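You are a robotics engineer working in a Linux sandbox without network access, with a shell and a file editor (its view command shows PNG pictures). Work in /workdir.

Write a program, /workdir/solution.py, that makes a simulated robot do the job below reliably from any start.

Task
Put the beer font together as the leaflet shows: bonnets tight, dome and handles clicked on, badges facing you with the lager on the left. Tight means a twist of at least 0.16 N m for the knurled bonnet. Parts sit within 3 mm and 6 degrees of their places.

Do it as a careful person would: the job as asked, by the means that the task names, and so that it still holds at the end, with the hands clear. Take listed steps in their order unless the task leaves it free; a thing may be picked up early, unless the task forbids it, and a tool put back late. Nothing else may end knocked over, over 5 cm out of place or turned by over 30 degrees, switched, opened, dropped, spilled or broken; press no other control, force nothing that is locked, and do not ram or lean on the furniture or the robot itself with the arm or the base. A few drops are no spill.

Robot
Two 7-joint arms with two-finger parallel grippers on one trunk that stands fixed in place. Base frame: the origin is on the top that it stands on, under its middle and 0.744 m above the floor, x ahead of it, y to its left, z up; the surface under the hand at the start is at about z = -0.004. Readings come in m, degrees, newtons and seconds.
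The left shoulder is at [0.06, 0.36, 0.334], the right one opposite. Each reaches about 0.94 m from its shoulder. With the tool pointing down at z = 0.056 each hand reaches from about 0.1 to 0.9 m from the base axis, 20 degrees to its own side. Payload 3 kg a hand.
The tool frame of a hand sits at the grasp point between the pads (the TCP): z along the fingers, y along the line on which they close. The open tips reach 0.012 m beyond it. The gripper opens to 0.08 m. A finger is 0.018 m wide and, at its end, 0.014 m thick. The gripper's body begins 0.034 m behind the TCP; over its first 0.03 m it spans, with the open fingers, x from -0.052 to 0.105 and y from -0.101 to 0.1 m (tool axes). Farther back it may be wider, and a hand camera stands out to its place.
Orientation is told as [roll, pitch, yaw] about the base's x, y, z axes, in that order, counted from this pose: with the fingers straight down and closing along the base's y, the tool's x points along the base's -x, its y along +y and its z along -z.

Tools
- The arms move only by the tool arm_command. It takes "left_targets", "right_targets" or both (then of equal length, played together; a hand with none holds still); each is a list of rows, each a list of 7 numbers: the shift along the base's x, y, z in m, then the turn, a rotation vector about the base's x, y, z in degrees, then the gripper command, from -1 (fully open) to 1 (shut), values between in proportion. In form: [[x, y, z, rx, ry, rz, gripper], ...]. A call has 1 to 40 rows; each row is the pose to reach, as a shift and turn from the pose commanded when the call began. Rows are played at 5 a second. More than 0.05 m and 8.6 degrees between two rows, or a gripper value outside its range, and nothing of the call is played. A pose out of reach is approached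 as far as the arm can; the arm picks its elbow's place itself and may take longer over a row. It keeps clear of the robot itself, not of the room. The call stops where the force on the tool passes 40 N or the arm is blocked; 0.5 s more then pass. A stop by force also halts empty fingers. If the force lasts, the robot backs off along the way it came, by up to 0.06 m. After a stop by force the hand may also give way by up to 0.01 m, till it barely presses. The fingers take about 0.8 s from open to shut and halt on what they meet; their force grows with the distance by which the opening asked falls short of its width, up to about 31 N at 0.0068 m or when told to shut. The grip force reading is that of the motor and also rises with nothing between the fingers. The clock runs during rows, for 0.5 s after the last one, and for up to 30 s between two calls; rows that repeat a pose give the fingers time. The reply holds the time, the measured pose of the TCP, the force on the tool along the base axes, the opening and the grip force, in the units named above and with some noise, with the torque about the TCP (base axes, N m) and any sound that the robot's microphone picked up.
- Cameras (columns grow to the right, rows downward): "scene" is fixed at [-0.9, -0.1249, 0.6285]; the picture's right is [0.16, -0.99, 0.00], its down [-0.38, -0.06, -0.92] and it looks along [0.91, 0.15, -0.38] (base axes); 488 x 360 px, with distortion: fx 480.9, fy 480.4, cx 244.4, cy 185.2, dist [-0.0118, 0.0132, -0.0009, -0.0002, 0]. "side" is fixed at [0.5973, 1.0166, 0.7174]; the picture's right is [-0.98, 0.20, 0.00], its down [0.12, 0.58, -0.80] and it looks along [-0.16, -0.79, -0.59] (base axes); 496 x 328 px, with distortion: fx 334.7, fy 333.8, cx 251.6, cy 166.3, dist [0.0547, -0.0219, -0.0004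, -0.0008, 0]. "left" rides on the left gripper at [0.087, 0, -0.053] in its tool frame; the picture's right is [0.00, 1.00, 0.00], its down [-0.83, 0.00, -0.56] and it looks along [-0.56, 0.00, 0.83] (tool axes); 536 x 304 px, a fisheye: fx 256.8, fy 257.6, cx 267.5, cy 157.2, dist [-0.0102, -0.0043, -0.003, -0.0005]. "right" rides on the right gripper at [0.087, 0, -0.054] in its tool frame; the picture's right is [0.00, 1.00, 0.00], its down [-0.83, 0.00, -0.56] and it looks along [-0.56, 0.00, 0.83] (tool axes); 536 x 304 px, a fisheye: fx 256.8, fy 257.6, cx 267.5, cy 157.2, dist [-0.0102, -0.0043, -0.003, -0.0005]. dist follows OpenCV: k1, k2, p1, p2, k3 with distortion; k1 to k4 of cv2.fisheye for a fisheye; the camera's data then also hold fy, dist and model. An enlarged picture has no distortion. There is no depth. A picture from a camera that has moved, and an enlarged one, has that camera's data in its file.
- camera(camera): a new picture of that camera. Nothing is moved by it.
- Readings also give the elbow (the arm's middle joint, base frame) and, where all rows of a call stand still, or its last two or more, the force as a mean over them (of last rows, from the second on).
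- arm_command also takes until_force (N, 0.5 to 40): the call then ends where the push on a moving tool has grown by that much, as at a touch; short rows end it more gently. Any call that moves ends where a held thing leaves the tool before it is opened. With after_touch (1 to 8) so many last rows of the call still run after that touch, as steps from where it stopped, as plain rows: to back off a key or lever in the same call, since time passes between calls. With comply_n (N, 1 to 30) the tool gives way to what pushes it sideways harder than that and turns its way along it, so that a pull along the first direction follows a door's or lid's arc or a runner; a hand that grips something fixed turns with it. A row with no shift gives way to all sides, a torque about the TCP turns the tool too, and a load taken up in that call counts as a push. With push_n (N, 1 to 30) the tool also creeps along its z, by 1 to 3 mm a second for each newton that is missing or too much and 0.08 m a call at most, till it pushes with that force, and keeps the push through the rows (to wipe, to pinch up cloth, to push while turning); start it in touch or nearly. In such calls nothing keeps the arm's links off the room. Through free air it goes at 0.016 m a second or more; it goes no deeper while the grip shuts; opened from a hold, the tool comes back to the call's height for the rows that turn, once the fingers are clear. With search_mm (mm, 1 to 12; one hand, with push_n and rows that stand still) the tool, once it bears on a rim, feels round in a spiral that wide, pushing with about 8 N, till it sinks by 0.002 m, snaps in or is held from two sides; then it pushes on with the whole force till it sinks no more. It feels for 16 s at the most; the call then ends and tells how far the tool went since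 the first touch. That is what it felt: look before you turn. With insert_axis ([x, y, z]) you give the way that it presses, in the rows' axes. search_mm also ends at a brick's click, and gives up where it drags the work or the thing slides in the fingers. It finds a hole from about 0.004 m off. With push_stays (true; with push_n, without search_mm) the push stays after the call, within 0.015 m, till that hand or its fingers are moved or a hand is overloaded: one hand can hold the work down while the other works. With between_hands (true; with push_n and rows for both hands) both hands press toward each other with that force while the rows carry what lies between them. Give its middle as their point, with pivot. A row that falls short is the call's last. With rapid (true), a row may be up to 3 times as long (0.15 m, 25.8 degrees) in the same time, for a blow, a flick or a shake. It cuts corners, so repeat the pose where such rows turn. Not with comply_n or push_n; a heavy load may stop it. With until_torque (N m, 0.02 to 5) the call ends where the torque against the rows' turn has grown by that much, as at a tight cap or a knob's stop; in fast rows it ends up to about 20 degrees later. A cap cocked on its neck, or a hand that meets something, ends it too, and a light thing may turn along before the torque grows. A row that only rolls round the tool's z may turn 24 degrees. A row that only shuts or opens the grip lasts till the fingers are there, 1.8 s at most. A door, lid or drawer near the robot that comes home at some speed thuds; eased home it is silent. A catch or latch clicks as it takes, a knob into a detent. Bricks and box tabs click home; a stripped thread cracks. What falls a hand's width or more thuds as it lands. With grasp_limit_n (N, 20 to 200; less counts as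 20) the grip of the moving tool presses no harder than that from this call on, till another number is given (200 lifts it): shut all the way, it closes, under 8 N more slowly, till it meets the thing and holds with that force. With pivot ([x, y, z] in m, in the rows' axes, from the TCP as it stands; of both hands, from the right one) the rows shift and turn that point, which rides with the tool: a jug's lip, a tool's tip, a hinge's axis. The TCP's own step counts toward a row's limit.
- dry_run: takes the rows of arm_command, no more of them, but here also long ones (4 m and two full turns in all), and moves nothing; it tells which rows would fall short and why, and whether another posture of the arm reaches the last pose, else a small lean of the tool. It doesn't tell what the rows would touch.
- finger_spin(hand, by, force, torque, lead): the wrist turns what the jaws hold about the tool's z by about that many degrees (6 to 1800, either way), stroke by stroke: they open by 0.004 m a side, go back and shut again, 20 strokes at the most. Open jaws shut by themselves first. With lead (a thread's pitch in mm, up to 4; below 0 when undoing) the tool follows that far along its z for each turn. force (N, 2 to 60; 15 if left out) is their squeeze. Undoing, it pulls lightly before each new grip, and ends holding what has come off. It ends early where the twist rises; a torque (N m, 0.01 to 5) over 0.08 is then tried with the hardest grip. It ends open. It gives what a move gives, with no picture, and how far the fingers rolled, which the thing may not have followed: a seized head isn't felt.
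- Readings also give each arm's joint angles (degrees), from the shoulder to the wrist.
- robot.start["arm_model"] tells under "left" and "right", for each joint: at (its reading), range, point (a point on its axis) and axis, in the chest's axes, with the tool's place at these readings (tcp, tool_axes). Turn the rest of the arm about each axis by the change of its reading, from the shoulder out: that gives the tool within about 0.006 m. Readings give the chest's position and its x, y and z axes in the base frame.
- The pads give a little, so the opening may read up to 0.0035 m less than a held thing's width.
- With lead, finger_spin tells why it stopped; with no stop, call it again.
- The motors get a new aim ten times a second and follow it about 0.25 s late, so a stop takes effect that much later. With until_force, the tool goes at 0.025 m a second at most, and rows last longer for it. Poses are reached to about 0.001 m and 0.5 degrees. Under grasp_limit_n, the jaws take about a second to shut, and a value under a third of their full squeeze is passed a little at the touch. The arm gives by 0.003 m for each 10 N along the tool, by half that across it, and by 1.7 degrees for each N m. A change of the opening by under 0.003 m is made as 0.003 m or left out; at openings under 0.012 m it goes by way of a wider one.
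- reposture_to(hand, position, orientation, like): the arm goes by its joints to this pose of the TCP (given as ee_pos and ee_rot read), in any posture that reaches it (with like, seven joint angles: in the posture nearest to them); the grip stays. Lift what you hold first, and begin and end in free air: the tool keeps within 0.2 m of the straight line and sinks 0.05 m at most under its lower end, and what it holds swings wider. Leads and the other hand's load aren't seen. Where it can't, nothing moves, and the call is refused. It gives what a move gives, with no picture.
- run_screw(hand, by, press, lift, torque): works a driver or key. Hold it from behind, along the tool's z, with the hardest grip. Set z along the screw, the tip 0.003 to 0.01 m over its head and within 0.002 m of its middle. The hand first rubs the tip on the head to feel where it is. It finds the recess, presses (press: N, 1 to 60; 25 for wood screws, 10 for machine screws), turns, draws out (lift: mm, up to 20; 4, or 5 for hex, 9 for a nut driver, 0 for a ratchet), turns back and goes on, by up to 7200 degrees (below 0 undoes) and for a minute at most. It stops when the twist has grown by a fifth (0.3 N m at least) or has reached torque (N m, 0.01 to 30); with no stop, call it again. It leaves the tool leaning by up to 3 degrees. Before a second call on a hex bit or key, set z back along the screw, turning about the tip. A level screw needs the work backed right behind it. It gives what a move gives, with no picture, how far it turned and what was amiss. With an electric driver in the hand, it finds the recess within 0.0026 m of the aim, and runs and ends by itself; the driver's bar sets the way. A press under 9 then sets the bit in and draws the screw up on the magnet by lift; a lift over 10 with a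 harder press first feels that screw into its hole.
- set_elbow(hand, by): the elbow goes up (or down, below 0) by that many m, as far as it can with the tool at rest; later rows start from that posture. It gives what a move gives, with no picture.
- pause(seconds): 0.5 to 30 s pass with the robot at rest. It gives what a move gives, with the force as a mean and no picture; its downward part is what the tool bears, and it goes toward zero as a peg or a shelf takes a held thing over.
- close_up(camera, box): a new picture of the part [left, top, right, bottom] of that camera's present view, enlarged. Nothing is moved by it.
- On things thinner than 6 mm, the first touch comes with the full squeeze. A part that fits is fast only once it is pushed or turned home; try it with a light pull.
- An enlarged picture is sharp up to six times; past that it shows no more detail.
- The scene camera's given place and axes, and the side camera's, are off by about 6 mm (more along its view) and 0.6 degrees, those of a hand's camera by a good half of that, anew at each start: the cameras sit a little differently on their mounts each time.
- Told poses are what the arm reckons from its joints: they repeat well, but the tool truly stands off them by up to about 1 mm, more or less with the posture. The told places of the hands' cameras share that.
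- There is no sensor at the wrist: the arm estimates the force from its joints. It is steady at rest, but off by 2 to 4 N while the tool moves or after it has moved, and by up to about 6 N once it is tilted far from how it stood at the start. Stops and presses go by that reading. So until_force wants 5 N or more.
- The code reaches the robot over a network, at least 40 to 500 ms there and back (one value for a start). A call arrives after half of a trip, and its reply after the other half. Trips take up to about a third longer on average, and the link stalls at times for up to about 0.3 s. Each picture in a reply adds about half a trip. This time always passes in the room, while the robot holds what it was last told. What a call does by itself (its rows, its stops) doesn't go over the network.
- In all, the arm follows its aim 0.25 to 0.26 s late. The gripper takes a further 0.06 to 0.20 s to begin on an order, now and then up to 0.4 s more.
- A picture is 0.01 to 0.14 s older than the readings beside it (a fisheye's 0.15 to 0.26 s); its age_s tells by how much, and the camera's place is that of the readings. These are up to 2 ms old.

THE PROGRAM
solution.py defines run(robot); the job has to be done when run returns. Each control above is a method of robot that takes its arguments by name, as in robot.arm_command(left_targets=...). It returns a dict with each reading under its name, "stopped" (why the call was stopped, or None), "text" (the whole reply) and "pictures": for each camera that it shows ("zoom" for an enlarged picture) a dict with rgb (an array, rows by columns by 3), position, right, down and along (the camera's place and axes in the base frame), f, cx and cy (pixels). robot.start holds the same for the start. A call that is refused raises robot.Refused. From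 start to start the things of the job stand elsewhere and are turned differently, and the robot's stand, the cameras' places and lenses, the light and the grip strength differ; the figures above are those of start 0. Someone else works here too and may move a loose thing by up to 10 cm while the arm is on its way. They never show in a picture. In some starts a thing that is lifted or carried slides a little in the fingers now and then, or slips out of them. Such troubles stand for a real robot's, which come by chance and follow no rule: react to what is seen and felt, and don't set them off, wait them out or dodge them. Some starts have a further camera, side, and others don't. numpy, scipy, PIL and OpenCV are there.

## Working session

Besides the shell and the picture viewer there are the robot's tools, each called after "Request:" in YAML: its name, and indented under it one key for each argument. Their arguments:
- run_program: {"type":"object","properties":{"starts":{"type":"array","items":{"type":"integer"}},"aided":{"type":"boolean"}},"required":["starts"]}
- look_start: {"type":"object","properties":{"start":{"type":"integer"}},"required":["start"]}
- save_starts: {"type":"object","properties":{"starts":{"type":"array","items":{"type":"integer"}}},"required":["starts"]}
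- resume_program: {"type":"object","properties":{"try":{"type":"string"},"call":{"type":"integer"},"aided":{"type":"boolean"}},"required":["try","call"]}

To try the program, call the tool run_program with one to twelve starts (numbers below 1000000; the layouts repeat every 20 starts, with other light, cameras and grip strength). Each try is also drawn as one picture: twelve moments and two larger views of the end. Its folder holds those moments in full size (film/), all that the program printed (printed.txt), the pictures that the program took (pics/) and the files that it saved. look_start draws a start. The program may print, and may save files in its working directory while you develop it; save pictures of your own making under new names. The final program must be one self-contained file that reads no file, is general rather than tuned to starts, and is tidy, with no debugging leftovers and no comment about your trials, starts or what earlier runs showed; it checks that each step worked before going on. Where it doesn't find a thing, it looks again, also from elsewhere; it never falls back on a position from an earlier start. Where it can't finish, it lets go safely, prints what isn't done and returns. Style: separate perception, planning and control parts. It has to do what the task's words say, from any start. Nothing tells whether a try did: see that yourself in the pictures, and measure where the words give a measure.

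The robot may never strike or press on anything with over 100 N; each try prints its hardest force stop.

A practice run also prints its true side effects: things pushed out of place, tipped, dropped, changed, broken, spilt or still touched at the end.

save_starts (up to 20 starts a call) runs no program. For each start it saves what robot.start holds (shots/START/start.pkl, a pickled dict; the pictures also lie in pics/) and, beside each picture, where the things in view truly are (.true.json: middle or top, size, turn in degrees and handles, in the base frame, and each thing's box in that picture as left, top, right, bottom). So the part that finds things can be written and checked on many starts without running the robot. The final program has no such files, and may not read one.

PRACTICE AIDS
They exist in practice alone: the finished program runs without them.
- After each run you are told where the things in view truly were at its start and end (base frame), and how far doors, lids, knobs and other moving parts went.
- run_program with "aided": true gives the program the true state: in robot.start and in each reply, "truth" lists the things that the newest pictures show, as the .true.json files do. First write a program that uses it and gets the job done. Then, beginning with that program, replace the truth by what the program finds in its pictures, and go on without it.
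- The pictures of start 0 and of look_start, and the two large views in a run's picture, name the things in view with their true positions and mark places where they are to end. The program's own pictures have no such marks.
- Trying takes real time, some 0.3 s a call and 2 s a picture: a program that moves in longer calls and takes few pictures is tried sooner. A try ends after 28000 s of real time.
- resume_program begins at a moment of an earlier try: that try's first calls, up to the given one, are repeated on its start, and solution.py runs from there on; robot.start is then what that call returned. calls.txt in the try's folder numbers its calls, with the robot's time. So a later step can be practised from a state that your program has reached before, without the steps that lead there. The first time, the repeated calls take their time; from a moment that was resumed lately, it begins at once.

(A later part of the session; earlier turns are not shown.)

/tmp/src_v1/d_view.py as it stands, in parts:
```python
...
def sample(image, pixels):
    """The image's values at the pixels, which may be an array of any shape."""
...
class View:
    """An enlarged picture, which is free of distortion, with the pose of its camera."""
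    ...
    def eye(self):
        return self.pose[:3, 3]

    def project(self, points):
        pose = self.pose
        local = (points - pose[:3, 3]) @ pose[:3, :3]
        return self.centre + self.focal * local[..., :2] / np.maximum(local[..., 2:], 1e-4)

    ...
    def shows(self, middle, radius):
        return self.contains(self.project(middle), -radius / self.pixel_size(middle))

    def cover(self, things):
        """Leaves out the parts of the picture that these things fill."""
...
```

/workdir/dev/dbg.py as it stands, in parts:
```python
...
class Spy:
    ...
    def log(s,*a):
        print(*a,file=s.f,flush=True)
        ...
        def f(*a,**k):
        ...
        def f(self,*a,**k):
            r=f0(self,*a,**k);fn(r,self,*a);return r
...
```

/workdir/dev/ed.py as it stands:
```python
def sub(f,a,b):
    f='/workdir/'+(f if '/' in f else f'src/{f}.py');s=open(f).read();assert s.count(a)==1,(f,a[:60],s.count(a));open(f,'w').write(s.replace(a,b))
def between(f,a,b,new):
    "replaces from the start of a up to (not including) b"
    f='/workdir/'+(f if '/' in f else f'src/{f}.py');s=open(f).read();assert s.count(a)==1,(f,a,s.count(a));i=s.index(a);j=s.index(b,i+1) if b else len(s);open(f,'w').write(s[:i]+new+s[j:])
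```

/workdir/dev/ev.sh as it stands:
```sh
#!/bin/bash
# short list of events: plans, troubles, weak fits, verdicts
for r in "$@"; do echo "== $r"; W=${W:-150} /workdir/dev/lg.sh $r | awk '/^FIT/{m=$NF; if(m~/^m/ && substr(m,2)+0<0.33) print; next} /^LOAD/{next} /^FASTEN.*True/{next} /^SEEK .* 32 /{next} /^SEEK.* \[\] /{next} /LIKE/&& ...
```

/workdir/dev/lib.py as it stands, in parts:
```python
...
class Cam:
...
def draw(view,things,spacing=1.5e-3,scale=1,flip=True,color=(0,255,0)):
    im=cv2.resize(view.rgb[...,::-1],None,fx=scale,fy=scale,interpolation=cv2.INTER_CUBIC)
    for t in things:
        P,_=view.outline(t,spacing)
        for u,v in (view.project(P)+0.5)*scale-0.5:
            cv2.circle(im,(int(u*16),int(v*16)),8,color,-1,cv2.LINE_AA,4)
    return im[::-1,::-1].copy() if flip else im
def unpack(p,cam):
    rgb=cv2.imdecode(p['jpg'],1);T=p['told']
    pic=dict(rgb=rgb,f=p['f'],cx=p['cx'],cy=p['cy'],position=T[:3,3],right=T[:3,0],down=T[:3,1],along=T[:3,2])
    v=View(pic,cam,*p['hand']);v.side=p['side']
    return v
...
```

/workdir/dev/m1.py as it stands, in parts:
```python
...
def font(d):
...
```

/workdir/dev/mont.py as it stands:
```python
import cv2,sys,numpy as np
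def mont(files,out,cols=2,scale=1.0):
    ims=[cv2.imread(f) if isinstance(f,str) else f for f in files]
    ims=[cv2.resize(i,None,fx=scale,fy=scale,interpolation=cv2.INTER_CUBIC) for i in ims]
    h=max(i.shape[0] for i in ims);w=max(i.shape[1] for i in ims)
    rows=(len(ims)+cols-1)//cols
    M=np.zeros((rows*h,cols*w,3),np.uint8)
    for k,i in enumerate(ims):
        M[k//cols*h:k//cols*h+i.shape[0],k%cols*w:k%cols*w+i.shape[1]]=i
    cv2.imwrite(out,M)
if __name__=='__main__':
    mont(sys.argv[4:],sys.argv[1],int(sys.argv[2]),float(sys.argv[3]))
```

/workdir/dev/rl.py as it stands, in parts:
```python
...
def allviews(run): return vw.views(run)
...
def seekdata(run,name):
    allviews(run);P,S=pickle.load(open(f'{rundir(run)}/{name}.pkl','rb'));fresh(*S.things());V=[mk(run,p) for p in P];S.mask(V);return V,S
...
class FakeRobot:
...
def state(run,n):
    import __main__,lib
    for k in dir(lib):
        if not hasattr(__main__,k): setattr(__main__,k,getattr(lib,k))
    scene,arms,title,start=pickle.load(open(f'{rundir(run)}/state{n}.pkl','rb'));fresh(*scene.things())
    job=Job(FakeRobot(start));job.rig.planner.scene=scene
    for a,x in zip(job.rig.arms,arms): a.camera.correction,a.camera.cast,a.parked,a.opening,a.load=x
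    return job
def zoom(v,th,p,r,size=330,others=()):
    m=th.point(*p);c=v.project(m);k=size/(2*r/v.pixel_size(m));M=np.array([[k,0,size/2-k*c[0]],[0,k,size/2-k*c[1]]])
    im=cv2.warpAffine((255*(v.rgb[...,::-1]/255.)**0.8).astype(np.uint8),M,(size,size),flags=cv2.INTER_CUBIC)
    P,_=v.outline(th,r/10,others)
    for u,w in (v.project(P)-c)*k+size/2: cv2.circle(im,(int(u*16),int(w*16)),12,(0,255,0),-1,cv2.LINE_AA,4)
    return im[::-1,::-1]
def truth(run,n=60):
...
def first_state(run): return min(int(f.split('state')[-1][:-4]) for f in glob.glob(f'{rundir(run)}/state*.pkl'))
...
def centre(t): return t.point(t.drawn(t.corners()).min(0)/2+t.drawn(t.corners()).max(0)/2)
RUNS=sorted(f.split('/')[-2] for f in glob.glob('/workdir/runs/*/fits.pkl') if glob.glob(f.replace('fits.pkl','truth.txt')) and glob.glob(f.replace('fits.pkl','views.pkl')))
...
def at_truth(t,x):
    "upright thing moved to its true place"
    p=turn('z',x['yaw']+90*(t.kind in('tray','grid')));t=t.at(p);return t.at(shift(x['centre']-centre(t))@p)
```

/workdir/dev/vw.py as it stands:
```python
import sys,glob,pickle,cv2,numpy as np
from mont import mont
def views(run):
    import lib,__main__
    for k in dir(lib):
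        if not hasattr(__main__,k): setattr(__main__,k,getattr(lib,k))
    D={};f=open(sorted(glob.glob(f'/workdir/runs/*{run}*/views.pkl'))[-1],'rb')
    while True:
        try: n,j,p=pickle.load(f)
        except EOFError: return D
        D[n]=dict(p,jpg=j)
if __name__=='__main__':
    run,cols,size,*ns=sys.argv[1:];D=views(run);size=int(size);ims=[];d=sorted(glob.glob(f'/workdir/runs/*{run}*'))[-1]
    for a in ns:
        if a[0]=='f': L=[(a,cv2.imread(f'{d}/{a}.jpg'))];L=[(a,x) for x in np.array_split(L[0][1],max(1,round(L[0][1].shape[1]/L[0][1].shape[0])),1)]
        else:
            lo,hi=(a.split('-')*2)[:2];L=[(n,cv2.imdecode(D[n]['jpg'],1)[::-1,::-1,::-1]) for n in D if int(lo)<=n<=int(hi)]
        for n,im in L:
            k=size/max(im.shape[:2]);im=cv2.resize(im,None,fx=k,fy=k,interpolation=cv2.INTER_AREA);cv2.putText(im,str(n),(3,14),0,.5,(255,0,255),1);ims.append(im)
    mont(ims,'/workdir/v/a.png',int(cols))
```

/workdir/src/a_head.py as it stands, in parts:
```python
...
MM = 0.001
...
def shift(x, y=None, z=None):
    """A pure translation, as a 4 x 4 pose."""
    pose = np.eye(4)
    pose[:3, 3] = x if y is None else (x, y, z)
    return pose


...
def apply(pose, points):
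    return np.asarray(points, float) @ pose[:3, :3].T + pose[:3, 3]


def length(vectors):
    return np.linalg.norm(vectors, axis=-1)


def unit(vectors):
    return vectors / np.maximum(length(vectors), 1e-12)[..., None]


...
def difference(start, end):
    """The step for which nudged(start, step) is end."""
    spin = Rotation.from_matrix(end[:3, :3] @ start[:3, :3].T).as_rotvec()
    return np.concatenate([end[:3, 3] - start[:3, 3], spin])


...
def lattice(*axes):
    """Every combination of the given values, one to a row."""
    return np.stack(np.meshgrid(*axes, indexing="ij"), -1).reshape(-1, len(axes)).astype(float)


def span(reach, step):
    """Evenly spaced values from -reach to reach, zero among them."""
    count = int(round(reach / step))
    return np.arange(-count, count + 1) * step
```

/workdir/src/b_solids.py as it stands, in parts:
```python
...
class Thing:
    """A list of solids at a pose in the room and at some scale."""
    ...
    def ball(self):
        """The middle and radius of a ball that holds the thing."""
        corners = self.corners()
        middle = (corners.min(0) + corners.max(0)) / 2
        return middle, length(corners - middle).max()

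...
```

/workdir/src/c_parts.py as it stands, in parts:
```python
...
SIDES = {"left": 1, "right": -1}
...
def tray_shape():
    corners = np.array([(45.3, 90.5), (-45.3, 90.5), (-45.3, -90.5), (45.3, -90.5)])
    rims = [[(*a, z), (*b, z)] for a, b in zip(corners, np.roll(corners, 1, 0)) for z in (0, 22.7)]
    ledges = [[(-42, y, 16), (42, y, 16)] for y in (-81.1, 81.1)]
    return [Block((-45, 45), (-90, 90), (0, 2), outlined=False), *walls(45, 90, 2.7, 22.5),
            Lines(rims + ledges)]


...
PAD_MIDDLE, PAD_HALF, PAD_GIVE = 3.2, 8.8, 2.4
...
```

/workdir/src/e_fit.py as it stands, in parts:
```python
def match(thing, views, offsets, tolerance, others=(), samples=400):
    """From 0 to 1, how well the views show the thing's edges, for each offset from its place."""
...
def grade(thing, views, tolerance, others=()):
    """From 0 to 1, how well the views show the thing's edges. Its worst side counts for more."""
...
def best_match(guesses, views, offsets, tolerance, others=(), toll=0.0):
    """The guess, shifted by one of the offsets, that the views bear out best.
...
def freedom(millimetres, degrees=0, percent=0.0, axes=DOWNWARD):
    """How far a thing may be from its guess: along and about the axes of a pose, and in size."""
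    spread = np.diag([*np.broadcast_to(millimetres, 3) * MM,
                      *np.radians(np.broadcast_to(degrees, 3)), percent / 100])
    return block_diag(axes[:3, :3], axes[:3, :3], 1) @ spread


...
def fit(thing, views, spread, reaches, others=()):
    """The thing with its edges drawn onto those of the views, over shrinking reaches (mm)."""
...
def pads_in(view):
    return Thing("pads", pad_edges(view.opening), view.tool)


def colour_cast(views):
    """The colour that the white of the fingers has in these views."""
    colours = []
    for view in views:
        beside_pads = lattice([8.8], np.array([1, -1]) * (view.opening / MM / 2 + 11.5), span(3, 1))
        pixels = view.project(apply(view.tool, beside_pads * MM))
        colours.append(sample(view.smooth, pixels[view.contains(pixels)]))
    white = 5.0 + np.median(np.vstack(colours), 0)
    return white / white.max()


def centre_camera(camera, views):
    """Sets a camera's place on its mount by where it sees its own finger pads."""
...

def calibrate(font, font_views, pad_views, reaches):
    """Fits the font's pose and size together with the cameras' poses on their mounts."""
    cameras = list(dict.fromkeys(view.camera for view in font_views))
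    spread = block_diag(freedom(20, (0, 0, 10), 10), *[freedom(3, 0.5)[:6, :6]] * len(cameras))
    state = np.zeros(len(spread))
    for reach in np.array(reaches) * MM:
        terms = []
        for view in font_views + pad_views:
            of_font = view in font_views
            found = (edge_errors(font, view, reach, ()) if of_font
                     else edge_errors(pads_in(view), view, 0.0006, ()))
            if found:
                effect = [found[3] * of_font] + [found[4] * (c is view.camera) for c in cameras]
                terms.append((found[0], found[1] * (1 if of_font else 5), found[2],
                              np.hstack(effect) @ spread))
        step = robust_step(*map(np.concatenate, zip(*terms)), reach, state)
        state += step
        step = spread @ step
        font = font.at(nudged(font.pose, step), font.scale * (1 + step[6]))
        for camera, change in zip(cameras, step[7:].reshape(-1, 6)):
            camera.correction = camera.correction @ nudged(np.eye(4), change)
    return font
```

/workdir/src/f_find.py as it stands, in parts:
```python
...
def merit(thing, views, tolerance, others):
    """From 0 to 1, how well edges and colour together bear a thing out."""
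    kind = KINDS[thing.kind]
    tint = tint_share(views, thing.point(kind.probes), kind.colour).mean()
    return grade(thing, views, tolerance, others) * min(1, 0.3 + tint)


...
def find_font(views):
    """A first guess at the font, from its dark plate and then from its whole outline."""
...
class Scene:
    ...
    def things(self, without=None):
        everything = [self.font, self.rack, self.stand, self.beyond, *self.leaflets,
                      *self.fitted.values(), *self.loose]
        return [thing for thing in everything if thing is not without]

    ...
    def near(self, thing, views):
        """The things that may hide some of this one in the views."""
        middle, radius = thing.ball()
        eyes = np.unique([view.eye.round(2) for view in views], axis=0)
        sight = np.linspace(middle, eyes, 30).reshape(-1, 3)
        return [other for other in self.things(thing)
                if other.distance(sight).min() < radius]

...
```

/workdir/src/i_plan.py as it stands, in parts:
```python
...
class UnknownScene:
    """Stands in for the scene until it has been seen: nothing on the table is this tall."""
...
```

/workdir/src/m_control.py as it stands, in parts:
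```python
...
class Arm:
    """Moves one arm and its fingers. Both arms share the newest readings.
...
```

```bash
cd /workdir && cat dev/lg.sh; dev/ev.sh 033_start20 | grep -v "^ENTER.*True\|^SEEN.*True" | head -40
```

```text
#!/bin/bash
# usage: lg.sh RUN [lo hi] : events only, or all calls between two call numbers
d=$(ls -d /workdir/runs/*$1* | tail -1)
if [ -z "$2" ]; then grep -E "^[A-Z]|EXTRA|LIKE|STOP" $d/log.txt | grep -vE "^STEP|STOP.* uf\)" ; else awk -v lo=$2 -v hi=$3 '/^  #/{n=substr($1,2)+0} n>=lo&&n<=hi' $d/log.txt | grep -v " pause "; fi | sed -E 's/^ +//; s/ +/ /g; s/, /,/g; s/\[ /[/g; s/ \]/]/g; s/t[0-9]+\/[0-9]+ //; s/arm_c //; s/until_force/uf/; s/tool-d //; s/true-belief /T/; s/find_//; s/np.float64//g; s/np.(True|False)_/\1/g; s/array//g' | if [ -z "$M" ]; then sed -E 's/M \[[^]]*\] R \[[^]]*\]//'; else cat; fi | cut -c1-${W:-210}
== 033_start20
CHOOSE @66 drip tray (left,tilt,45,2.42,0.35,0.017) 7s
SETBACK the fingers meet something
SHIFT tray 6.0137322521329795 (left,(0.0),[0.46,0.42,-0.])
CHOOSE @79 drip tray (left,tilt,45,2.42,1.89,0.017) 15s
SETBACK the fingers meet something
SHIFT tray 6.06966654963594 (left,(0.0),[0.46,0.42,-0.])
CHOOSE @94 drip tray (left,tilt,0,0.0,0.23,0.017) 18s
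CHOOSE @121 drip tray (left,tilt,45,2.42,0.25,0.017) 8s
SETBACK the fingers meet something
SHIFT tray 5.8982998652517935 (left,(0.0),[0.46,0.42,-0.])
CHOOSE @134 drip tray (left,tilt,0,0.0,0.07,0.017) 16s
CHOOSE @159 drip tray (left,tilt,45,2.42,0.27,0.017) 9s
SETBACK the fingers meet something
SHIFT tray 6.220783994081462 (left,(0.0),[0.43,0.42,-0.])
CHOOSE @172 drip tray (left,tilt,0,0.0,0.13,0.017) 20s
CHOOSE @198 drip tray (left,tilt,45,2.42,0.33,0.017) 10s
SETBACK the fingers meet something
SHIFT tray 6.151991346073108 (left,(0.0),[0.49,0.33,-0.])
CHOOSE @212 drip tray (left,tilt,0,0.0,0.27,0.017) 18s
CHOOSE @236 drip tray (left,tilt,45,2.42,0.26,0.017) 11s
SETBACK the fingers meet something
SHIFT tray 6.277726486506532 (left,(0.0),[0.49,0.42,-0.])
CHOOSE @249 drip tray (left,tilt,0,0.0,0.19,0.017) 18s
CHOOSE @274 drip tray (left,tilt,45,2.42,0.49,0.017) 8s
SETBACK the fingers meet something
SHIFT tray 6.1243242726395355 (left,(0.0),[0.52,0.36,-0.])
CHOOSE @287 drip tray (left,tilt,0,0.0,0.17,0.017) 17s
#303 repos l [498.7,381.8,83.8] F [0.1,2.2,-0.3] w 0.0 34.0 [16,13,-17,148,12,21,-36] LIKE [48. 15. -46. 150. 32. 22. -146.]  STOP ft hand): the held 
SETBACK stopped (left hand): the held thing left the tool; the commanded pose is now the measured one
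SETBACK the tray has slipped out of the fingers
SEEK tray 8 [(0.3,[513.0,422.0,6.0],1.0)] 3s
SEEK tray 24 [(0.39,[513.0,424.0,8.0],1.0)] 9s
CHOOSE @360 drip tray (left,tilt,45,2.42,0.84,0.017) 7s
SETBACK the fingers meet something
```

```bash
cd /workdir && M=1 dev/lg.sh 033_start20 72 79; dev/lg.sh 033_start20 294 304;  cd dev; python3 vw.py 033_start20 1 1200 f1
```

```text
#72 l 6x[-32.7,13.4,-35.9] uf=12 [544.7,468.5,45.0] F [1.4,1.5,2.0] w 16.6 0.0 M [0.09,-0.21,0.23] R [-0.3,44.9,-23.4] 
FIT1 inspect tray [-1.75 -1.57 2.8] [1.01 0.25 0.84] s1.000 g0.02>0.37 m0.40
#76 l 1x[-0.8,-0.2,-4.7] [544.3,468.4,40.4] F [-1.0,2.0,1.6] w 16.6 0.0 M [0.08,-0.2,0.32] R [-1.9,44.9,-24.6] 
#77 l 8x[-23.7,9.4,-25.4] uf=7 [538.2,471.0,34.0] F [0.4,1.6,0.9] w 16.6 0.0 M [0.16,-0.1,0.18] R [-1.9,44.9,-24.6] STOP row 5 (left uf) 
#78 l 1x[0.0,0.0,1.0] [538.3,469.9,35.3] F [1.3,1.5,0.6] w 16.6 0.1 M [0.04,-0.04,0.21] R [-1.8,44.9,-24.6] 
SETBACK the fingers meet something
#79 l 2x[6.9,-2.3,10.2] [545.3,467.8,45.0] F [-0.3,1.1,1.2] w 16.6 0.0 M [-0.1,-0.01,0.11] R [-0.2,44.8,-22.9] 
SHIFT tray 6.0137322521329795 ('left',(0.0),([0.46,0.42,-0.]))
CHOOSE @79 drip tray ('left','tilt',45,2.42,1.89,0.017) 15s
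#296 l 8x[0.0,0.6,-35.6] uf=7 [514.4,382.3,15.6] F [-0.7,1.4,-0.1] w 17.6 0.1  
#297 l 3x[0.0,0.0,0.0] grasp_limit_n=200 [514.2,382.3,15.6] F [-1.2,1.3,0.4] w 2.6 43.9  
#298 l 4x[-0.3,-0.1,35.0] [513.3,382.1,51.3] F [-1.7,2.1,-3.1] w 2.6 43.8  
#299 l 4x[-0.2,-0.0,40.0] [514.1,381.8,91.7] F [-1.0,1.6,-4.0] w 2.6 43.9  
FIT24 check_load tray [-0.23 0.65 1.01] [0.35 0.89 0.51] s0.992 g0.21>0.43 m0.45
LOAD T[0.7 -0.8 2.3] tilt 0/1
#303 repos l [498.7,381.8,83.8] F [0.1,2.2,-0.3] w 0.0 34.0 [16,13,-17,148,12,21,-36] LIKE [48. 15. -46. 150. 32. 22. -146.]  STOP ft hand): the held thing left the tool; the commanded pose is now the measured 
SETBACK stopped (left hand): the held thing left the tool; the commanded pose is now the measured one
SETBACK the tray has slipped out of the fingers
```

View /workdir/v/a.png

```text
read_image /workdir/v/a.png failed: ret.returncode=1, ret.stderr=b'convert: the picture is 1200x4800 pixels; each side may be at most 4096\n'
```

```bash
cd /workdir/dev; python3 vw.py 033_start20 4 330 f1; cat vw.py
```

```text
import sys,glob,pickle,cv2,numpy as np
from mont import mont
def views(run):
    import lib,__main__
    for k in dir(lib):
        if not hasattr(__main__,k): setattr(__main__,k,getattr(lib,k))
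    D={};f=open(sorted(glob.glob(f'/workdir/runs/*{run}*/views.pkl'))[-1],'rb')
    while True:
        try: n,j,p=pickle.load(f)
        except EOFError: return D
        D[n]=dict(p,jpg=j)
if __name__=='__main__':
    run,cols,size,*ns=sys.argv[1:];D=views(run);size=int(size);ims=[];d=sorted(glob.glob(f'/workdir/runs/*{run}*'))[-1]
    for a in ns:
        if a[0]=='f': L=[(a,cv2.imread(f'{d}/{a}.jpg'))];L=[(a,x) for x in np.array_split(L[0][1],max(1,round(L[0][1].shape[1]/L[0][1].shape[0])),1)]
        else:
            lo,hi=(a.split('-')*2)[:2];L=[(n,cv2.imdecode(D[n]['jpg'],1)[::-1,::-1,::-1]) for n in D if int(lo)<=n<=int(hi)]
        for n,im in L:
            k=size/max(im.shape[:2]);im=cv2.resize(im,None,fx=k,fy=k,interpolation=cv2.INTER_AREA);cv2.putText(im,str(n),(3,14),0,.5,(255,0,255),1);ims.append(im)
    mont(ims,'/workdir/v/a.png',int(cols))
```

View /workdir/v/a.png

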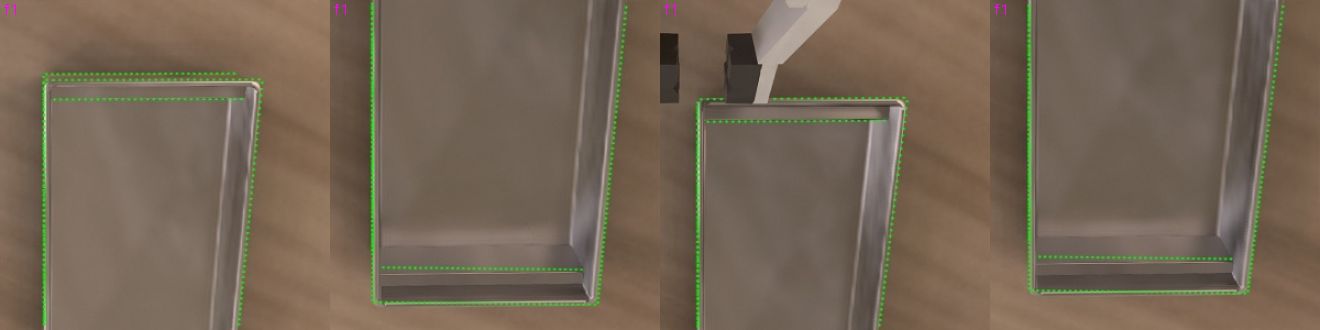

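```bash
cd /workdir && dev/lg.sh 033_start22 | cut -c1-150 | grep -v "^SEEK [^t]" | head -42; dev/lg.sh 033_start22 72 82; cd dev; python3 vw.py 033_start22 4 300 f1 f2
```

```text
SEEK tray 32 [(0.18,[252.0,203.0,2.0],1.0)] 27s
SEEK tray 8 [(0.04,[562.0,-76.0,11.0],1.0)] 3s
SEEK tray 24 [(0.18,[252.0,203.0,2.0],1.0)] 15s
SEEK tray 8 [(0.08,[441.0,108.0,8.0],1.0)] 4s
SEEK tray 8 [(0.21,[295.0,-2.0,22.0],1.0)] 4s
CHOOSE @146 drip tray ('right','tilt',0,0.0,0.78,0.017) 1s
FIT1 inspect tray [14.92 0.42 4.88] [0.07 -0.13 -0.03] s1.000 g0.01>0.22 m0.26
SETBACK the fingers did not close on the tray
CHOOSE @160 drip tray ('left','tilt',0,0.0,2.08,0.017) 2s
FIT2 inspect tray [30.36 2.27 -0.71] [-0.07 -0.59 -0.09] s1.000 g0.01>0.26 m0.34
SETBACK the tray lies otherwise than it seemed
CHOOSE @178 drip tray ('right','tilt',30,1.99,0.58,0.017) 2s
FIT3 inspect tray [5.27 2.83 3.04] [-0.15 -0.62 0.04] s1.000 g0.09>0.36 m0.36
SETBACK the fingers did not close on the tray
CHOOSE @199 drip tray ('left','tilt',0,0.0,1.85,0.017) 2s
FIT4 inspect tray [11.56 2.27 -2.5] [-0.42 -0.23 -0.65] s1.000 g0.02>0.20 m0.30
SETBACK the tray lies otherwise than it seemed
CHOOSE @212 drip tray ('left','tilt',0,0.33,0.88,0.017) 6s
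FIT5 inspect tray [0.82 0.39 -2.42] [-0.06 0.06 0.11] s1.000 g0.12>0.21 m0.29
SETBACK the fingers did not close on the tray
CHOOSE @225 drip tray ('right','tilt',-30,2.85,0.55,0.017) 6s
FIT6 inspect tray [-0.16 0.56 0.55] [-0.89 0.16 0.98] s1.000 g0.04>0.08 m0.06
SETBACK the tray is not where it was
SEEK tray 8 [(0.15,[293.0,12.0,23.0],1.0)] 5s
SEEK tray 24 [(0.19,[250.0,202.0,1.0],1.0)] 20s
SEEK tray 8 [(0.06,[439.0,79.0,13.0],1.0)] 6s
SEEK tray 8 [(0.44,[253.0,201.0,13.0],1.0)] 4s
CHOOSE @319 drip tray ('right','tilt',0,0.0,0.72,0.017) 4s
#322 repos r [621.2,-423.2,349.7] F [0.4,0.6,-0.6] w 17.0 0.1 [-22,2,16,113,-1,64,20] LIKE [-6. 2. 0. 113. -0. 65. 19.]  
#323 repos r [275.5,159.4,358.2] F [0.9,1.0,-0.6] w 17.0 0.1 [43,2,25,113,-1,66,39] LIKE [68. 1. -0. 113. -0. 66. 38.]  
FIT7 inspect tray [1.92 -11.8 5.82] [-0.48 0.49 0.4] s1.000 g-0.04>0.16 m0.34
SETBACK the tray lies otherwise than it seemed
CHOOSE @331 drip tray ('right','tilt',0,0.0,1.09,0.017) 3s
FIT8 inspect tray [-2.49 -9.61 0.66] [0.08 0.3 -0.01] s1.000 g-0.08>0.41 m0.42
SETBACK the tray lies otherwise than it seemed
CHOOSE @339 drip tray ('right','tilt',0,0.0,1.49,0.017) 3s
FIT9 inspect tray [-2.1 -8.35 -0.32] [1.77 0.66 -0.01] s1.000 g-0.07>0.44 m0.48
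FIT10 check_load tray [0.25 -0.55 7.13] [-1.43 -1.02 0.41] s1.001 g0.11>0.27 m0.26
LOAD T[0.1 0. 5.] tilt 2/1
FIT11 font_near font [0.06 -0.2 0.18] [-0. -0. -0.] s1.000 g0.02>0.02 
FIT12 check_load tray [-0.07 -0.22 -1.13] [-1.04 0.14 0.24] s0.999 g0.13>0.24 m0.18
LOAD T[0.4 0.1 5.1] tilt 2/0
#74 repos l [421.4,-75.3,251.6] F [0.3,1.9,0.6] w 80.0 0.1 [52,20,3,102,-15,79,-29]  
SEEK tray 8 [(0.04,[562.0,-76.0,11.0],1.0)] 3s
#80 repos l [508.5,74.5,368.1] F [-0.7,0.6,1.4] w 80.0 0.1 [36,10,2,99,-12,94,-25]  
#81 repos l [435.1,489.1,445.2] F [0.3,0.0,0.5] w 80.0 0.1 [-16,-13,-1,114,-3,104,-7]  
```

View /workdir/v/a.png

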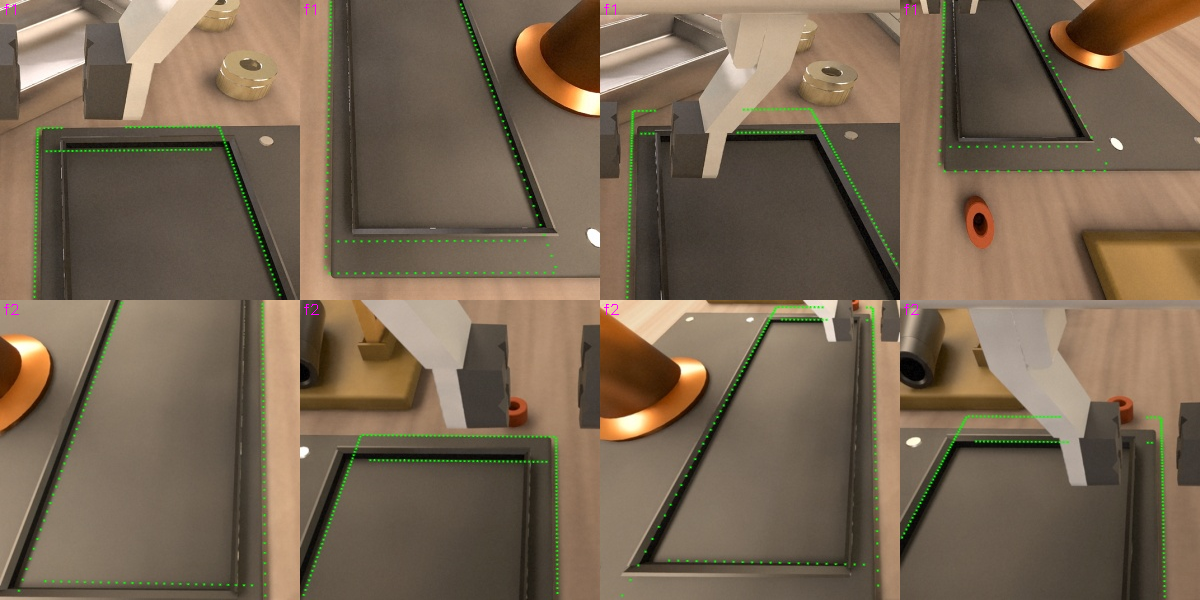

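```bash
cd /workdir/dev; ls ../runs/033_start22/seek*tray*; cat > t40.py <<'E'
from rl import *
from mont import mont
import sys
np.set_printoptions(suppress=True,precision=2)
run,nm=sys.argv[1:3];V,S=seekdata(run,nm)
x=[x for x in truth(run) if 'tray' in x['name']][0]
t=at_truth(Thing('tray',tray_shape(),np.eye(4),S.font.scale),x);print(x,S.font.scale,S.table)
o=S.near(t,V);f=fit(t,V,freedom((5,5,2),(1,1,10)),(2.8,2,1.3,1.3),o)
for th in (t,f): print(merit(th,V,.0009,o),grade(th,V,.0009,o),[match(th,V,np.zeros((1,3)),k*MM,o) for k in (6,3,1.8,1.1)],(centre(th)-x['centre'])*1e3)
mont([zoom(v,t,(0,0,10),.115,380,o) for v in V if v.shows(t.ball()[0],-.01)][:8],'../v/a.png',4)
E
python3 t40.py 033_start22 seek66_tray
```

```text
../runs/033_start22/seek122_tray.pkl
../runs/033_start22/seek134_tray.pkl
../runs/033_start22/seek146_tray.pkl
../runs/033_start22/seek252_tray.pkl
../runs/033_start22/seek294_tray.pkl
../runs/033_start22/seek306_tray.pkl
../runs/033_start22/seek319_tray.pkl
../runs/033_start22/seek403_tray.pkl
../runs/033_start22/seek445_tray.pkl
../runs/033_start22/seek66_tray.pkl
../runs/033_start22/seek79_tray.pkl
{'name': 'steel drip tray', 'centre': [0.254, 0.193, 0.006], 'size': [0.194, 0.097, 0.026], 'yaw': 29.0, 'tilt': 0, 'foot_top_z': [-0.006, 0.019]} 1.0710715770132553 -0.003794182527264505
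0.07093362005258814 0.07093362005258814 [array([0.32]), array([0.26]), array([0.2]), array([0.1])] [ 0. -0.  0.]
0.15930174441583123 0.15930174441583123 [array([0.33]), array([0.3]), array([0.24]), array([0.18])] [ 0.32 -0.3  -2.54]
```

View /workdir/v/a.png

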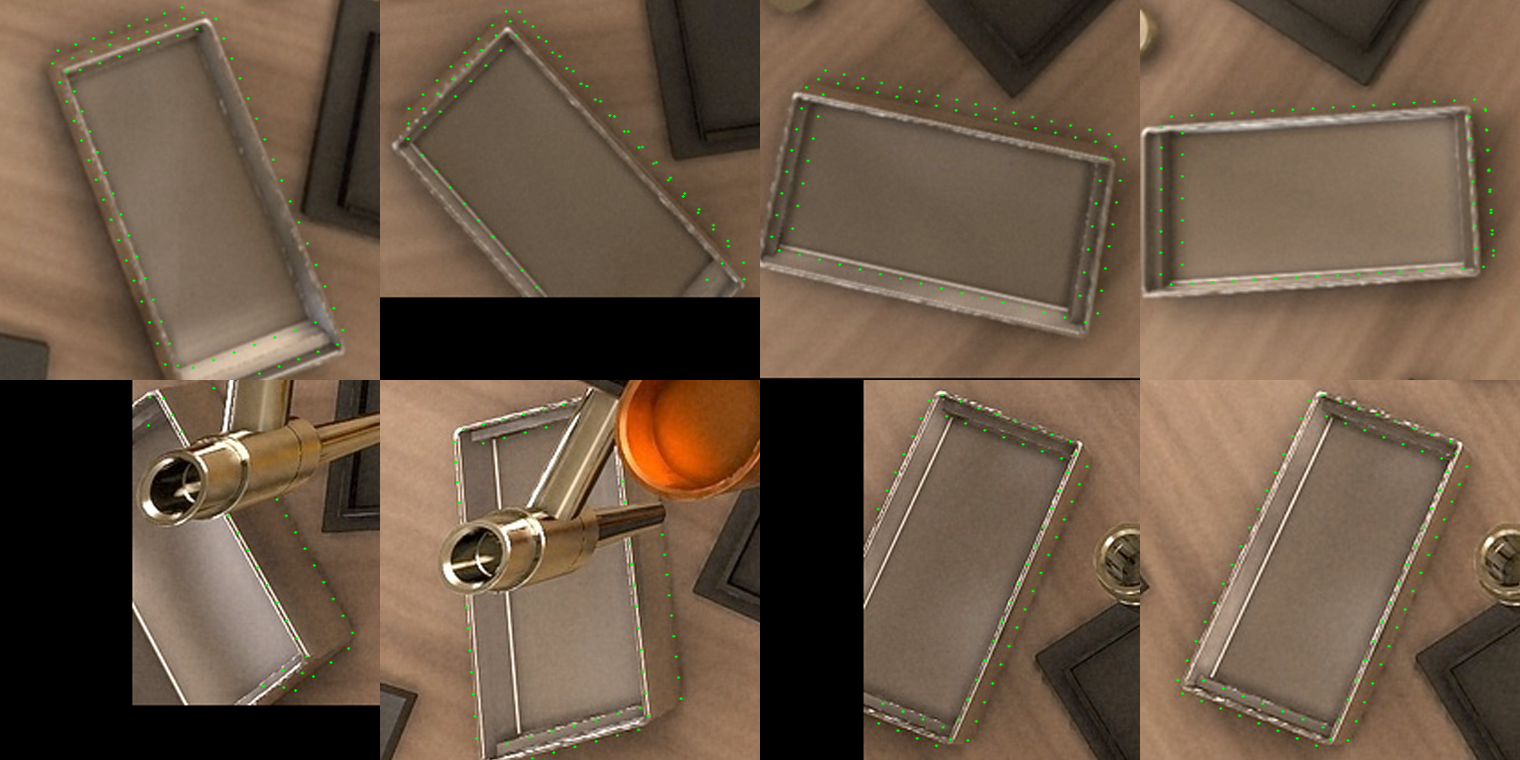

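```bash
cd /workdir/dev; cat lib.py; cat > t41.py <<'E'
from rl import *
from mont import mont
import sys
np.set_printoptions(suppress=True,precision=2,linewidth=170)
for run in [r for r in RUNS if r>'022']:
    try: job=state(run,first_state(run))
    except Exception as e: continue
    S=job.rig.scene;T=truth(run);x=[x for x in T if 'tray' in x['name']][0]
    E=np.array([min((x['centre']-centre(t) for x in T if t.kind in x['name']),key=length,default=np.zeros(3)) for t in S.loose])*1e3
    print(run,*[np.r_[a.camera.correction[:3,3]*1e3,np.degrees(difference(np.eye(4),a.camera.correction)[3:])].round(1) for a in job.rig.arms],round(S.font.scale,3),round(x['size'][0]/.18,3),np.median(E,0).round(1),np.median(length(E)).round(1))
E
python3 t41.py
```

```text
import os
os.environ["OMP_NUM_THREADS"]=os.environ["OPENBLAS_NUM_THREADS"]="1"
import glob,os
for _f in sorted(glob.glob('/workdir/src/*.py')):
    exec(compile(open(_f).read(),_f,'exec'),globals())
import pickle
from mont import mont
class Cam:
    def __init__(s): s.correction=np.eye(4)
def draw(view,things,spacing=1.5e-3,scale=1,flip=True,color=(0,255,0)):
    im=cv2.resize(view.rgb[...,::-1],None,fx=scale,fy=scale,interpolation=cv2.INTER_CUBIC)
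    for t in things:
        P,_=view.outline(t,spacing)
        for u,v in (view.project(P)+0.5)*scale-0.5:
            cv2.circle(im,(int(u*16),int(v*16)),8,color,-1,cv2.LINE_AA,4)
    return im[::-1,::-1].copy() if flip else im
def unpack(p,cam):
    rgb=cv2.imdecode(p['jpg'],1);T=p['told']
    pic=dict(rgb=rgb,f=p['f'],cx=p['cx'],cy=p['cy'],position=T[:3,3],right=T[:3,0],down=T[:3,1],along=T[:3,2])
    v=View(pic,cam,*p['hand']);v.side=p['side']
    return v
np.set_printoptions(suppress=True,linewidth=170,precision=3)
def crops(V,th,n=3,size=260,others=(),dots=True,grow=1.5):
    m,r=th.ball();out=[]
    V=sorted([v for v in V if v.seen(v.project(m)[None])[0]>0],key=lambda v:v.pixel_size(m)-v.contains(v.project(m),r/v.pixel_size(m)))
    for v in V[:n]:
        c=v.project(m);k=size/(2*grow*r/v.pixel_size(m));M=np.array([[k,0,size/2-k*c[0]],[0,k,size/2-k*c[1]]])
        im=cv2.warpAffine((255*(v.rgb[...,::-1]/255.)**0.7).astype(np.uint8),M,(size,size),flags=cv2.INTER_CUBIC)
        P,_=v.outline(th,r/12,others)
        if dots:
          for u,w in (v.project(P)-c)*k+size/2: cv2.circle(im,(int(u*16),int(w*16)),10,(0,255,0),-1,cv2.LINE_AA,4)
        out.append(im[::-1,::-1])
    return out+[np.zeros((size,size,3),np.uint8)]*(n-len(out))
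023_start12 [-0.6  0.3  6.7  0.3 -0.3  0.3] [-3.5 -0.3  3.8 -0.   0.2 -0.2] 1.08 1.083 [-0.6 -0.9  0.3] 1.5
024_start12 [-0.6  0.3  6.7  0.3 -0.3  0.3] [-3.5 -0.3  3.8 -0.   0.2 -0.2] 1.08 1.083 [-0.6 -0.9  0.3] 1.5
025_start12 [-0.6  0.3  6.7  0.3 -0.3  0.3] [-3.5 -0.3  3.8 -0.   0.2 -0.2] 1.08 1.083 [-0.6 -1.2  2.3] 2.3
026_start13 [-2.5  3.9 -3.1  0.1  0.2  0. ] [ 1.3 -4.7 -4.7 -0.1 -0.1 -0.1] 0.985 0.989 [-0.5  0.5  0.6] 1.5
026_start14 [ 2.6 -1.3  5.9 -0.3  0.4 -0.3] [ 1.   0.7 -1.2 -0.1 -0.1 -0.3] 0.958 0.961 [0.4 0.2 0.9] 1.2
026_start15 [-0.1 -0.9  3.9 -0.1 -0.   0.1] [ 4.2  0.6 -3.3  0.5  0.1  0. ] 0.938 0.939 [-0.2 -0.6  0.8] 1.0
029_start16 [-1.1 -1.3  1.6 -0.1  0.1 -0.1] [-2.3  2.3  3.8  0.2  0.2 -0.1] 0.938 0.939 [ 0.7 -0.4 -0.1] 1.0
029_start17 [ 1.6  1.1 -2.3  0.   0.2 -0.1] [-3.4 -1.9 -0.2  0.1 -0.1 -0.4] 1.08 1.083 [-0.3  0.3  0.9] 1.2
029_start18 [ 1.9 -0.1 -5.  -0.2  0.  -0.1] [ 0.4 -0.6  1.2  0.2  0.4 -0.6] 0.989 0.989 [-0.5 -0.2 -0.9] 1.0
030_start17 [ 2.   0.8 -2.7 -0.   0.2 -0.1] [-3.3 -2.  -0.5  0.1 -0.1 -0.4] 1.08 1.083 [-0.4  0.4  0.7] 1.1
030_start19 [ 4.6 -1.  -5.8 -0.2  0.3  0.6] [ 0.5 -1.2 -8.7  0.   0.1 -0.5] 1.027 1.028 [ 0.1 -0.7 -0.7] 1.2
030_start20 [ 4.3  0.4 -7.8  0.1 -0.2  0.1] [-1.4 -0.1 -2.5 -0.4  0.3  0. ] 1.005 1.006 [-0.1  0.4  0.6] 0.9
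030_start21 [ 0.6  0.7  4.8 -0.2  0.4  0.4] [-1.2  2.  -3.6  0.2  0.   0.3] 1.016 1.017 [-0.4 -0.5  0. ] 1.0
033_start20 [ 4.3  0.4 -7.8  0.1 -0.2  0.1] [-1.4 -0.2 -2.6 -0.4  0.3 -0. ] 1.005 1.006 [0.2 0.3 0.3] 0.8
033_start22 [  6.   -1.8 -13.2  -0.    0.5  -0.7] [-5.  -2.8 -7.4 -0.2  0.4  0.4] 1.071 1.078 [-1.9  0.8 -1.7] 3.1
033_start23 [ 5.2  0.7  1.2 -0.3  0.   0. ] [  6.4  -2.9 -11.5   0.6  -0.3   0.2] 1.066 1.067 [ 0.7 -0.3  0. ] 1.5
033_start24 [-1.5  0.3 -6.7 -0.2 -0.4 -0.2] [-3.1  0.4  2.5  0.2 -0.4  0.3] 0.935 0.939 [-1.2  0.3  1.1] 1.7
```

```bash
cd /workdir/dev; cat > t42.py <<'E'
from rl import *
from mont import mont
import sys
np.set_printoptions(suppress=True,precision=2,linewidth=170)
def show(c): return np.r_[c.correction[:3,3]*1e3,np.degrees(difference(np.eye(4),c.correction)[3:])]
def load(run):
    D=allviews(run);C={s:Cam() for s in SIDES};V=[unpack(D[n],C[D[n]['side']]) for n in sorted(D)[:36]]
    for v in V[:4]: v.hand=[]
    return C,V[:4],V[4:28],V[28:]
if __name__=='__main__':
    C,pads,V,more=load(sys.argv[1])
    for i in (0,2): centre_camera(pads[i].camera,pads[i:i+2]);print(pads[i].side,show(pads[i].camera))
    for v in V: v.cover(UnknownScene.things())
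    font=find_font(V);print(font.origin*1e3,font.scale);FV=[v for v in V if v.shows(*font.ball())]
    for k in range(3):
        font=calibrate(font,FV,pads,(10,8,6,4,2.5,1.5,1.5));print(font.origin*1e3,font.scale,[show(c) for c in C.values()],[round(grade(font,[v for v in FV if v.side==s],.001),2) for s in SIDES])
        if k==0:
            ims=[cv2.resize(draw(v,[pads_in(v)],.0008),(300,300),interpolation=cv2.INTER_AREA) for v in pads]
            ims+=[zoom(v,font,(-50,0,100),.17,300) for v in FV if v.side=='left' and v.shows(font.ball()[0],0.03)][:4]
    mont(ims,'../v/a.png',4)
E
python3 t42.py 033_start22
```

```text
right [ -7.26  -3.98 -12.15   0.     0.     0.  ]
left [  6.83  -1.47 -12.03   0.     0.     0.  ]
[417.64 -25.68   3.  ] 1.04
[420.93 -20.16  -3.55] 1.07115316308616 [array([  6.45,  -1.89, -13.59,  -0.06,   0.45,  -0.72]), array([-5.15, -2.9 , -7.58, -0.21,  0.39,  0.4 ])] [np.float64(0.03), np.float64(0.49)]
[419.57 -17.23  -6.17] 1.07476051088205 [array([ 1.06,  1.49, -3.45, -0.07,  0.24, -0.49]), array([-1.77, -2.5 , -7.17, -0.21,  0.33,  0.12])] [np.float64(0.49), np.float64(0.54)]
[419.55 -17.22  -6.82] 1.0746141578026034 [array([ 0.57,  1.85, -2.8 , -0.01,  0.29, -0.48]), array([-1.47, -2.32, -6.52, -0.17,  0.3 ,  0.12])] [np.float64(0.5), np.float64(0.54)]
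```

View /workdir/v/a.png

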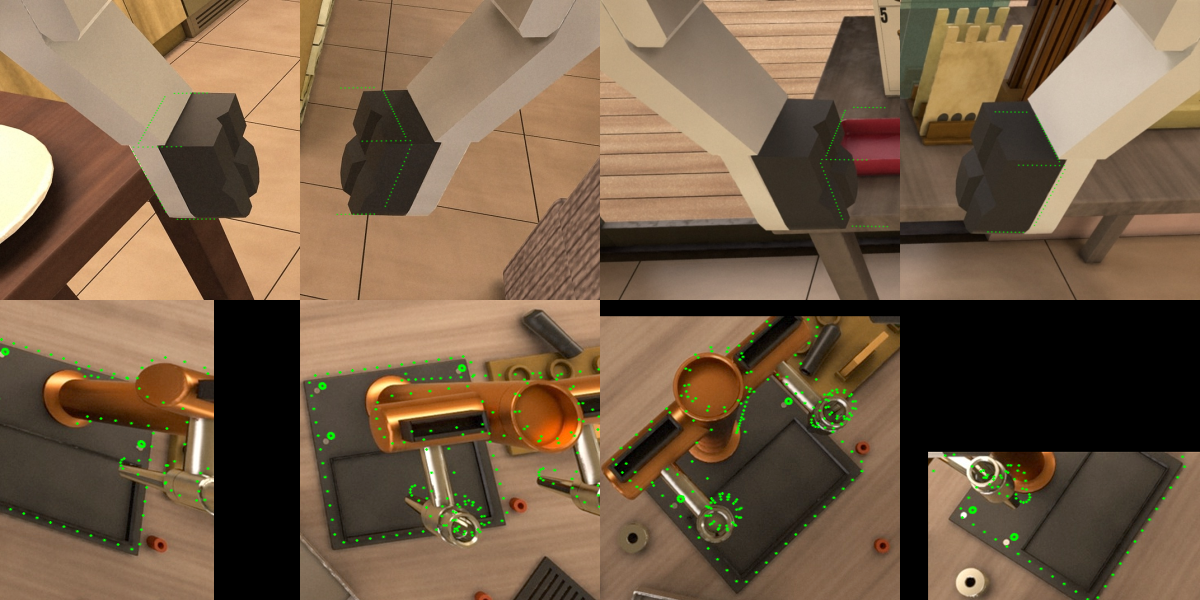

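```bash
cd /workdir/dev; python3 - <<'E'
from ed import *
between('e_fit','def colour_cast','def calibrate','''def finger_colours(view, side, depths, offsets):
    """The colours on a finger's flank, so far (mm) behind its pad's face, for each offset."""
    flank = lattice([PAD_HALF], side * (view.opening / MM / 2 + np.array(depths)), range(-4, 8))
    return 5.0 + sample(view.smooth, view.project(apply(view.tool, flank * MM) + offsets[:, None]))


def centre_camera(camera, views):
    """Sets a camera's place on its mount, and its white, by its own dark pads and white fingers."""
    pads, axes, fingers = pads_in(views[0]), views[0].told[:3, :3], list(zip(views, (1, -1)))
    offsets = lattice(span(0.012, 0.0008), span(0.012, 0.0008), span(0.018, 0.0015)) @ axes.T
    contrast = np.min([np.log(finger_colours(*finger, (10, 11, 12), offsets)
                              / finger_colours(*finger, (2, 5, 8), offsets)).mean((1, 2))
                       for finger in fingers], 0)
    seen = best_match([pads], views, offsets[contrast >= np.quantile(contrast, 0.995)], 0.0005)
    offset = fit(seen, views, freedom(3), (1, 0.5)).origin - pads.origin
    camera.correction = shift(-offset @ axes)
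    white = np.median([finger_colours(*finger, [11.5], offset[None]) for finger in fingers], (0, 1, 2))
    camera.cast = white / white.max()


''')
E
cat > t43.py <<'E'
from t42 import *
seen=set()
for run in sorted(f.split('/')[-2] for f in glob.glob('/workdir/runs/*/views.pkl'))[::-1]:
    s=run.split('_')[1]
    if s in seen: continue
    try:
        C,pads,V,more=load(run)
        if min(allviews(run))>10: continue
    except Exception as e: continue
    seen.add(s);o=[]
    for i in (0,2): centre_camera(pads[i].camera,pads[i:i+2]);o+=[show(pads[i].camera)[:3].round(1),round(match(pads_in(pads[i]),pads[i:i+2],np.zeros((1,3)),.0003)[0],2),pads[i].camera.cast]
    print(run,*o);allviews.cache_clear()
# from the plain fisheye pictures
ims=[]
def fake(p,mid,tool):
    T=shift(p['position']);T[:3,:3]=Rotation.from_matrix(np.column_stack([p['right'],p['down'],p['along']])).as_matrix()
    z=unit(mid-T[:3,3]);x=unit(np.cross(T[:3,1],z));y=np.cross(z,x);f=268*length(mid-T[:3,3])/.02
    u,v=np.meshgrid(np.arange(536)-267.5,np.arange(536)-267.5);d=(u[...,None]*x+v[...,None]*y+f*z)@T[:3,:3]
    th=np.arctan2(length(d[...,:2]),d[...,2]);k=p['dist'];th=th*(1+k[0]*th**2+k[1]*th**4+k[2]*th**6+k[3]*th**8)
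    m=unit(d[...,:2])*th[...,None]*[p['f'],p['fy']]+[p['cx'],p['cy']]
    return dict(rgb=cv2.remap(p['rgb'],m.astype(np.float32),None,cv2.INTER_CUBIC),f=f,cx=267.5,cy=267.5,position=T[:3,3],right=x,down=y,along=z)
for d in sorted(glob.glob('../shots/9*/start.pkl')):
    st=pickle.load(open(d,'rb'))
    for side in SIDES:
        a=Arm(FakeRobot(st),side,dict(st));V=[View(fake(st['pictures'][side],apply(a.pose,(0.006,s*.046,.003)),a.pose),a.camera,a.pose,a.width) for s in (1,-1)]
        for v in V: v.hand=[]
        centre_camera(a.camera,V);sc=min(match(pads_in(v),[v],np.zeros((1,3)),.0005)[0] for v in V)
        ims.append((sc,[cv2.resize(draw(v,[pads_in(v)],.0003),(150,150),interpolation=cv2.INTER_AREA) for v in V],a.camera.correction[:3,3]*1e3))
ims.sort(key=lambda x:x[0]);print(np.round([x[0] for x in ims],2),np.std([x[2] for x in ims],0),np.mean([x[2] for x in ims],0),np.abs([x[2] for x in ims]).max(0))
mont([i for x in ims[:8] for i in x[1]],'../v/a.png',8)
E
python3 t43.py
```

```text
033_start24 [ -1.4   2.1 -11.1] 0.0 [1.   0.82 0.61] [-1.   2.1  4.2] 0.0 [1.   0.76 0.57]
033_start23 [ -8.9  -9.6 -18.9] 0.0 [1.   0.98 0.86] [ 2.5 -0.7 -1.2] 0.0 [1.   0.94 0.73]
033_start22 [-9.6  3.5 12.6] 0.01 [1.   0.85 0.71] [ 3.3  3.1 -4.5] 0.0 [1.   0.78 0.61]
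033_start20 [ 4.4  1.5 -7.8] 0.0 [1.   0.8  0.62] [ 0.7 -1.   0.2] 0.0 [1.   0.88 0.8 ]
030_start21 [ 0.2  1.8 -1.4] 0.0 [1.   0.97 1.  ] [-7.1  9.6 13.2] 0.09 [1.   0.88 0.84]
030_start19 [ 3.8  2.6 -8.9] 0.0 [1.   0.8  0.58] [ 1.7 -0.9 -5.7] 0.0 [1.   0.93 0.83]
030_start17 [-9.9  6.  10.1] 0.18 [1.   0.83 0.57] [ 2.9  2.9 -1.9] 0.0 [1.   0.84 0.59]
029_start18 [ 1.7 -0.3  2.9] 0.0 [1.   0.95 0.85] [ 3.6 -0.7 -2. ] 0.0 [1.   0.93 0.7 ]
029_start16 [ -8.2  -2.5 -16.7] 0.0 [1.   0.93 0.82] [-2.1  5.   3.1] 0.0 [1.   0.75 0.52]
026_start15 [ 3.9  1.5 -4.4] 0.0 [1.   0.86 0.59] [1.6 0.1 6.7] 0.0 [1.   0.92 0.7 ]
026_start14 [ -9.1  -7.  -18.6] 0.0 [1.   0.93 0.77] [ 2.9  2.9 -1.6] 0.0 [1.   0.81 0.58]
026_start13 [-1.3  4.9 -2.8] 0.0 [1.   0.79 0.62] [ 1.3 -1.7 -3. ] 0.0 [1.   0.94 0.93]
025_start12 [ 12.    9.6 -16.5] 0.0 [1.   0.77 0.56] [  6.6   0.6 -19.1] 0.09 [1.   0.85 0.48]
022_start11 [  7.8  -7.1 -11.8] 0.17 [0.95 1.   0.89] [-11.4  -8.6   3.9] 0.02 [0.93 1.   0.94]
017_start2 [-7.2  6.2 18.6] -0.0 [1.   0.91 0.73] [-0.  -0.2 -0.4] 0.0 [1.   0.97 0.95]
016_start9 [12. 12.  3.] 0.0 [1.   0.85 0.56] [ 12.    9.2 -16.4] -0.02 [1.   0.88 0.61]
[-0.11 -0.1  -0.09 -0.08 -0.08 -0.06 -0.06 -0.06 -0.04 -0.04 -0.    0.    0.    0.    0.    0.    0.    0.    0.    0.    0.    0.    0.    0.    0.    0.    0.    0.
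  0.    0.    0.    0.    0.    0.    0.    0.    0.    0.    0.    0.    0.    0.    0.    0.    0.    0.    0.    0.    0.    0.    0.    0.    0.    0.    0.    0.
  0.    0.    0.    0.    0.    0.    0.    0.    0.    0.    0.    0.    0.    0.    0.    0.    0.    0.    0.    0.    0.    0.    0.    0.    0.    0.    0.    0.  ] [3.48 3.36 5.05] [ 1.47  3.56 -2.91] [ 8.12  8.57 18.41]
```

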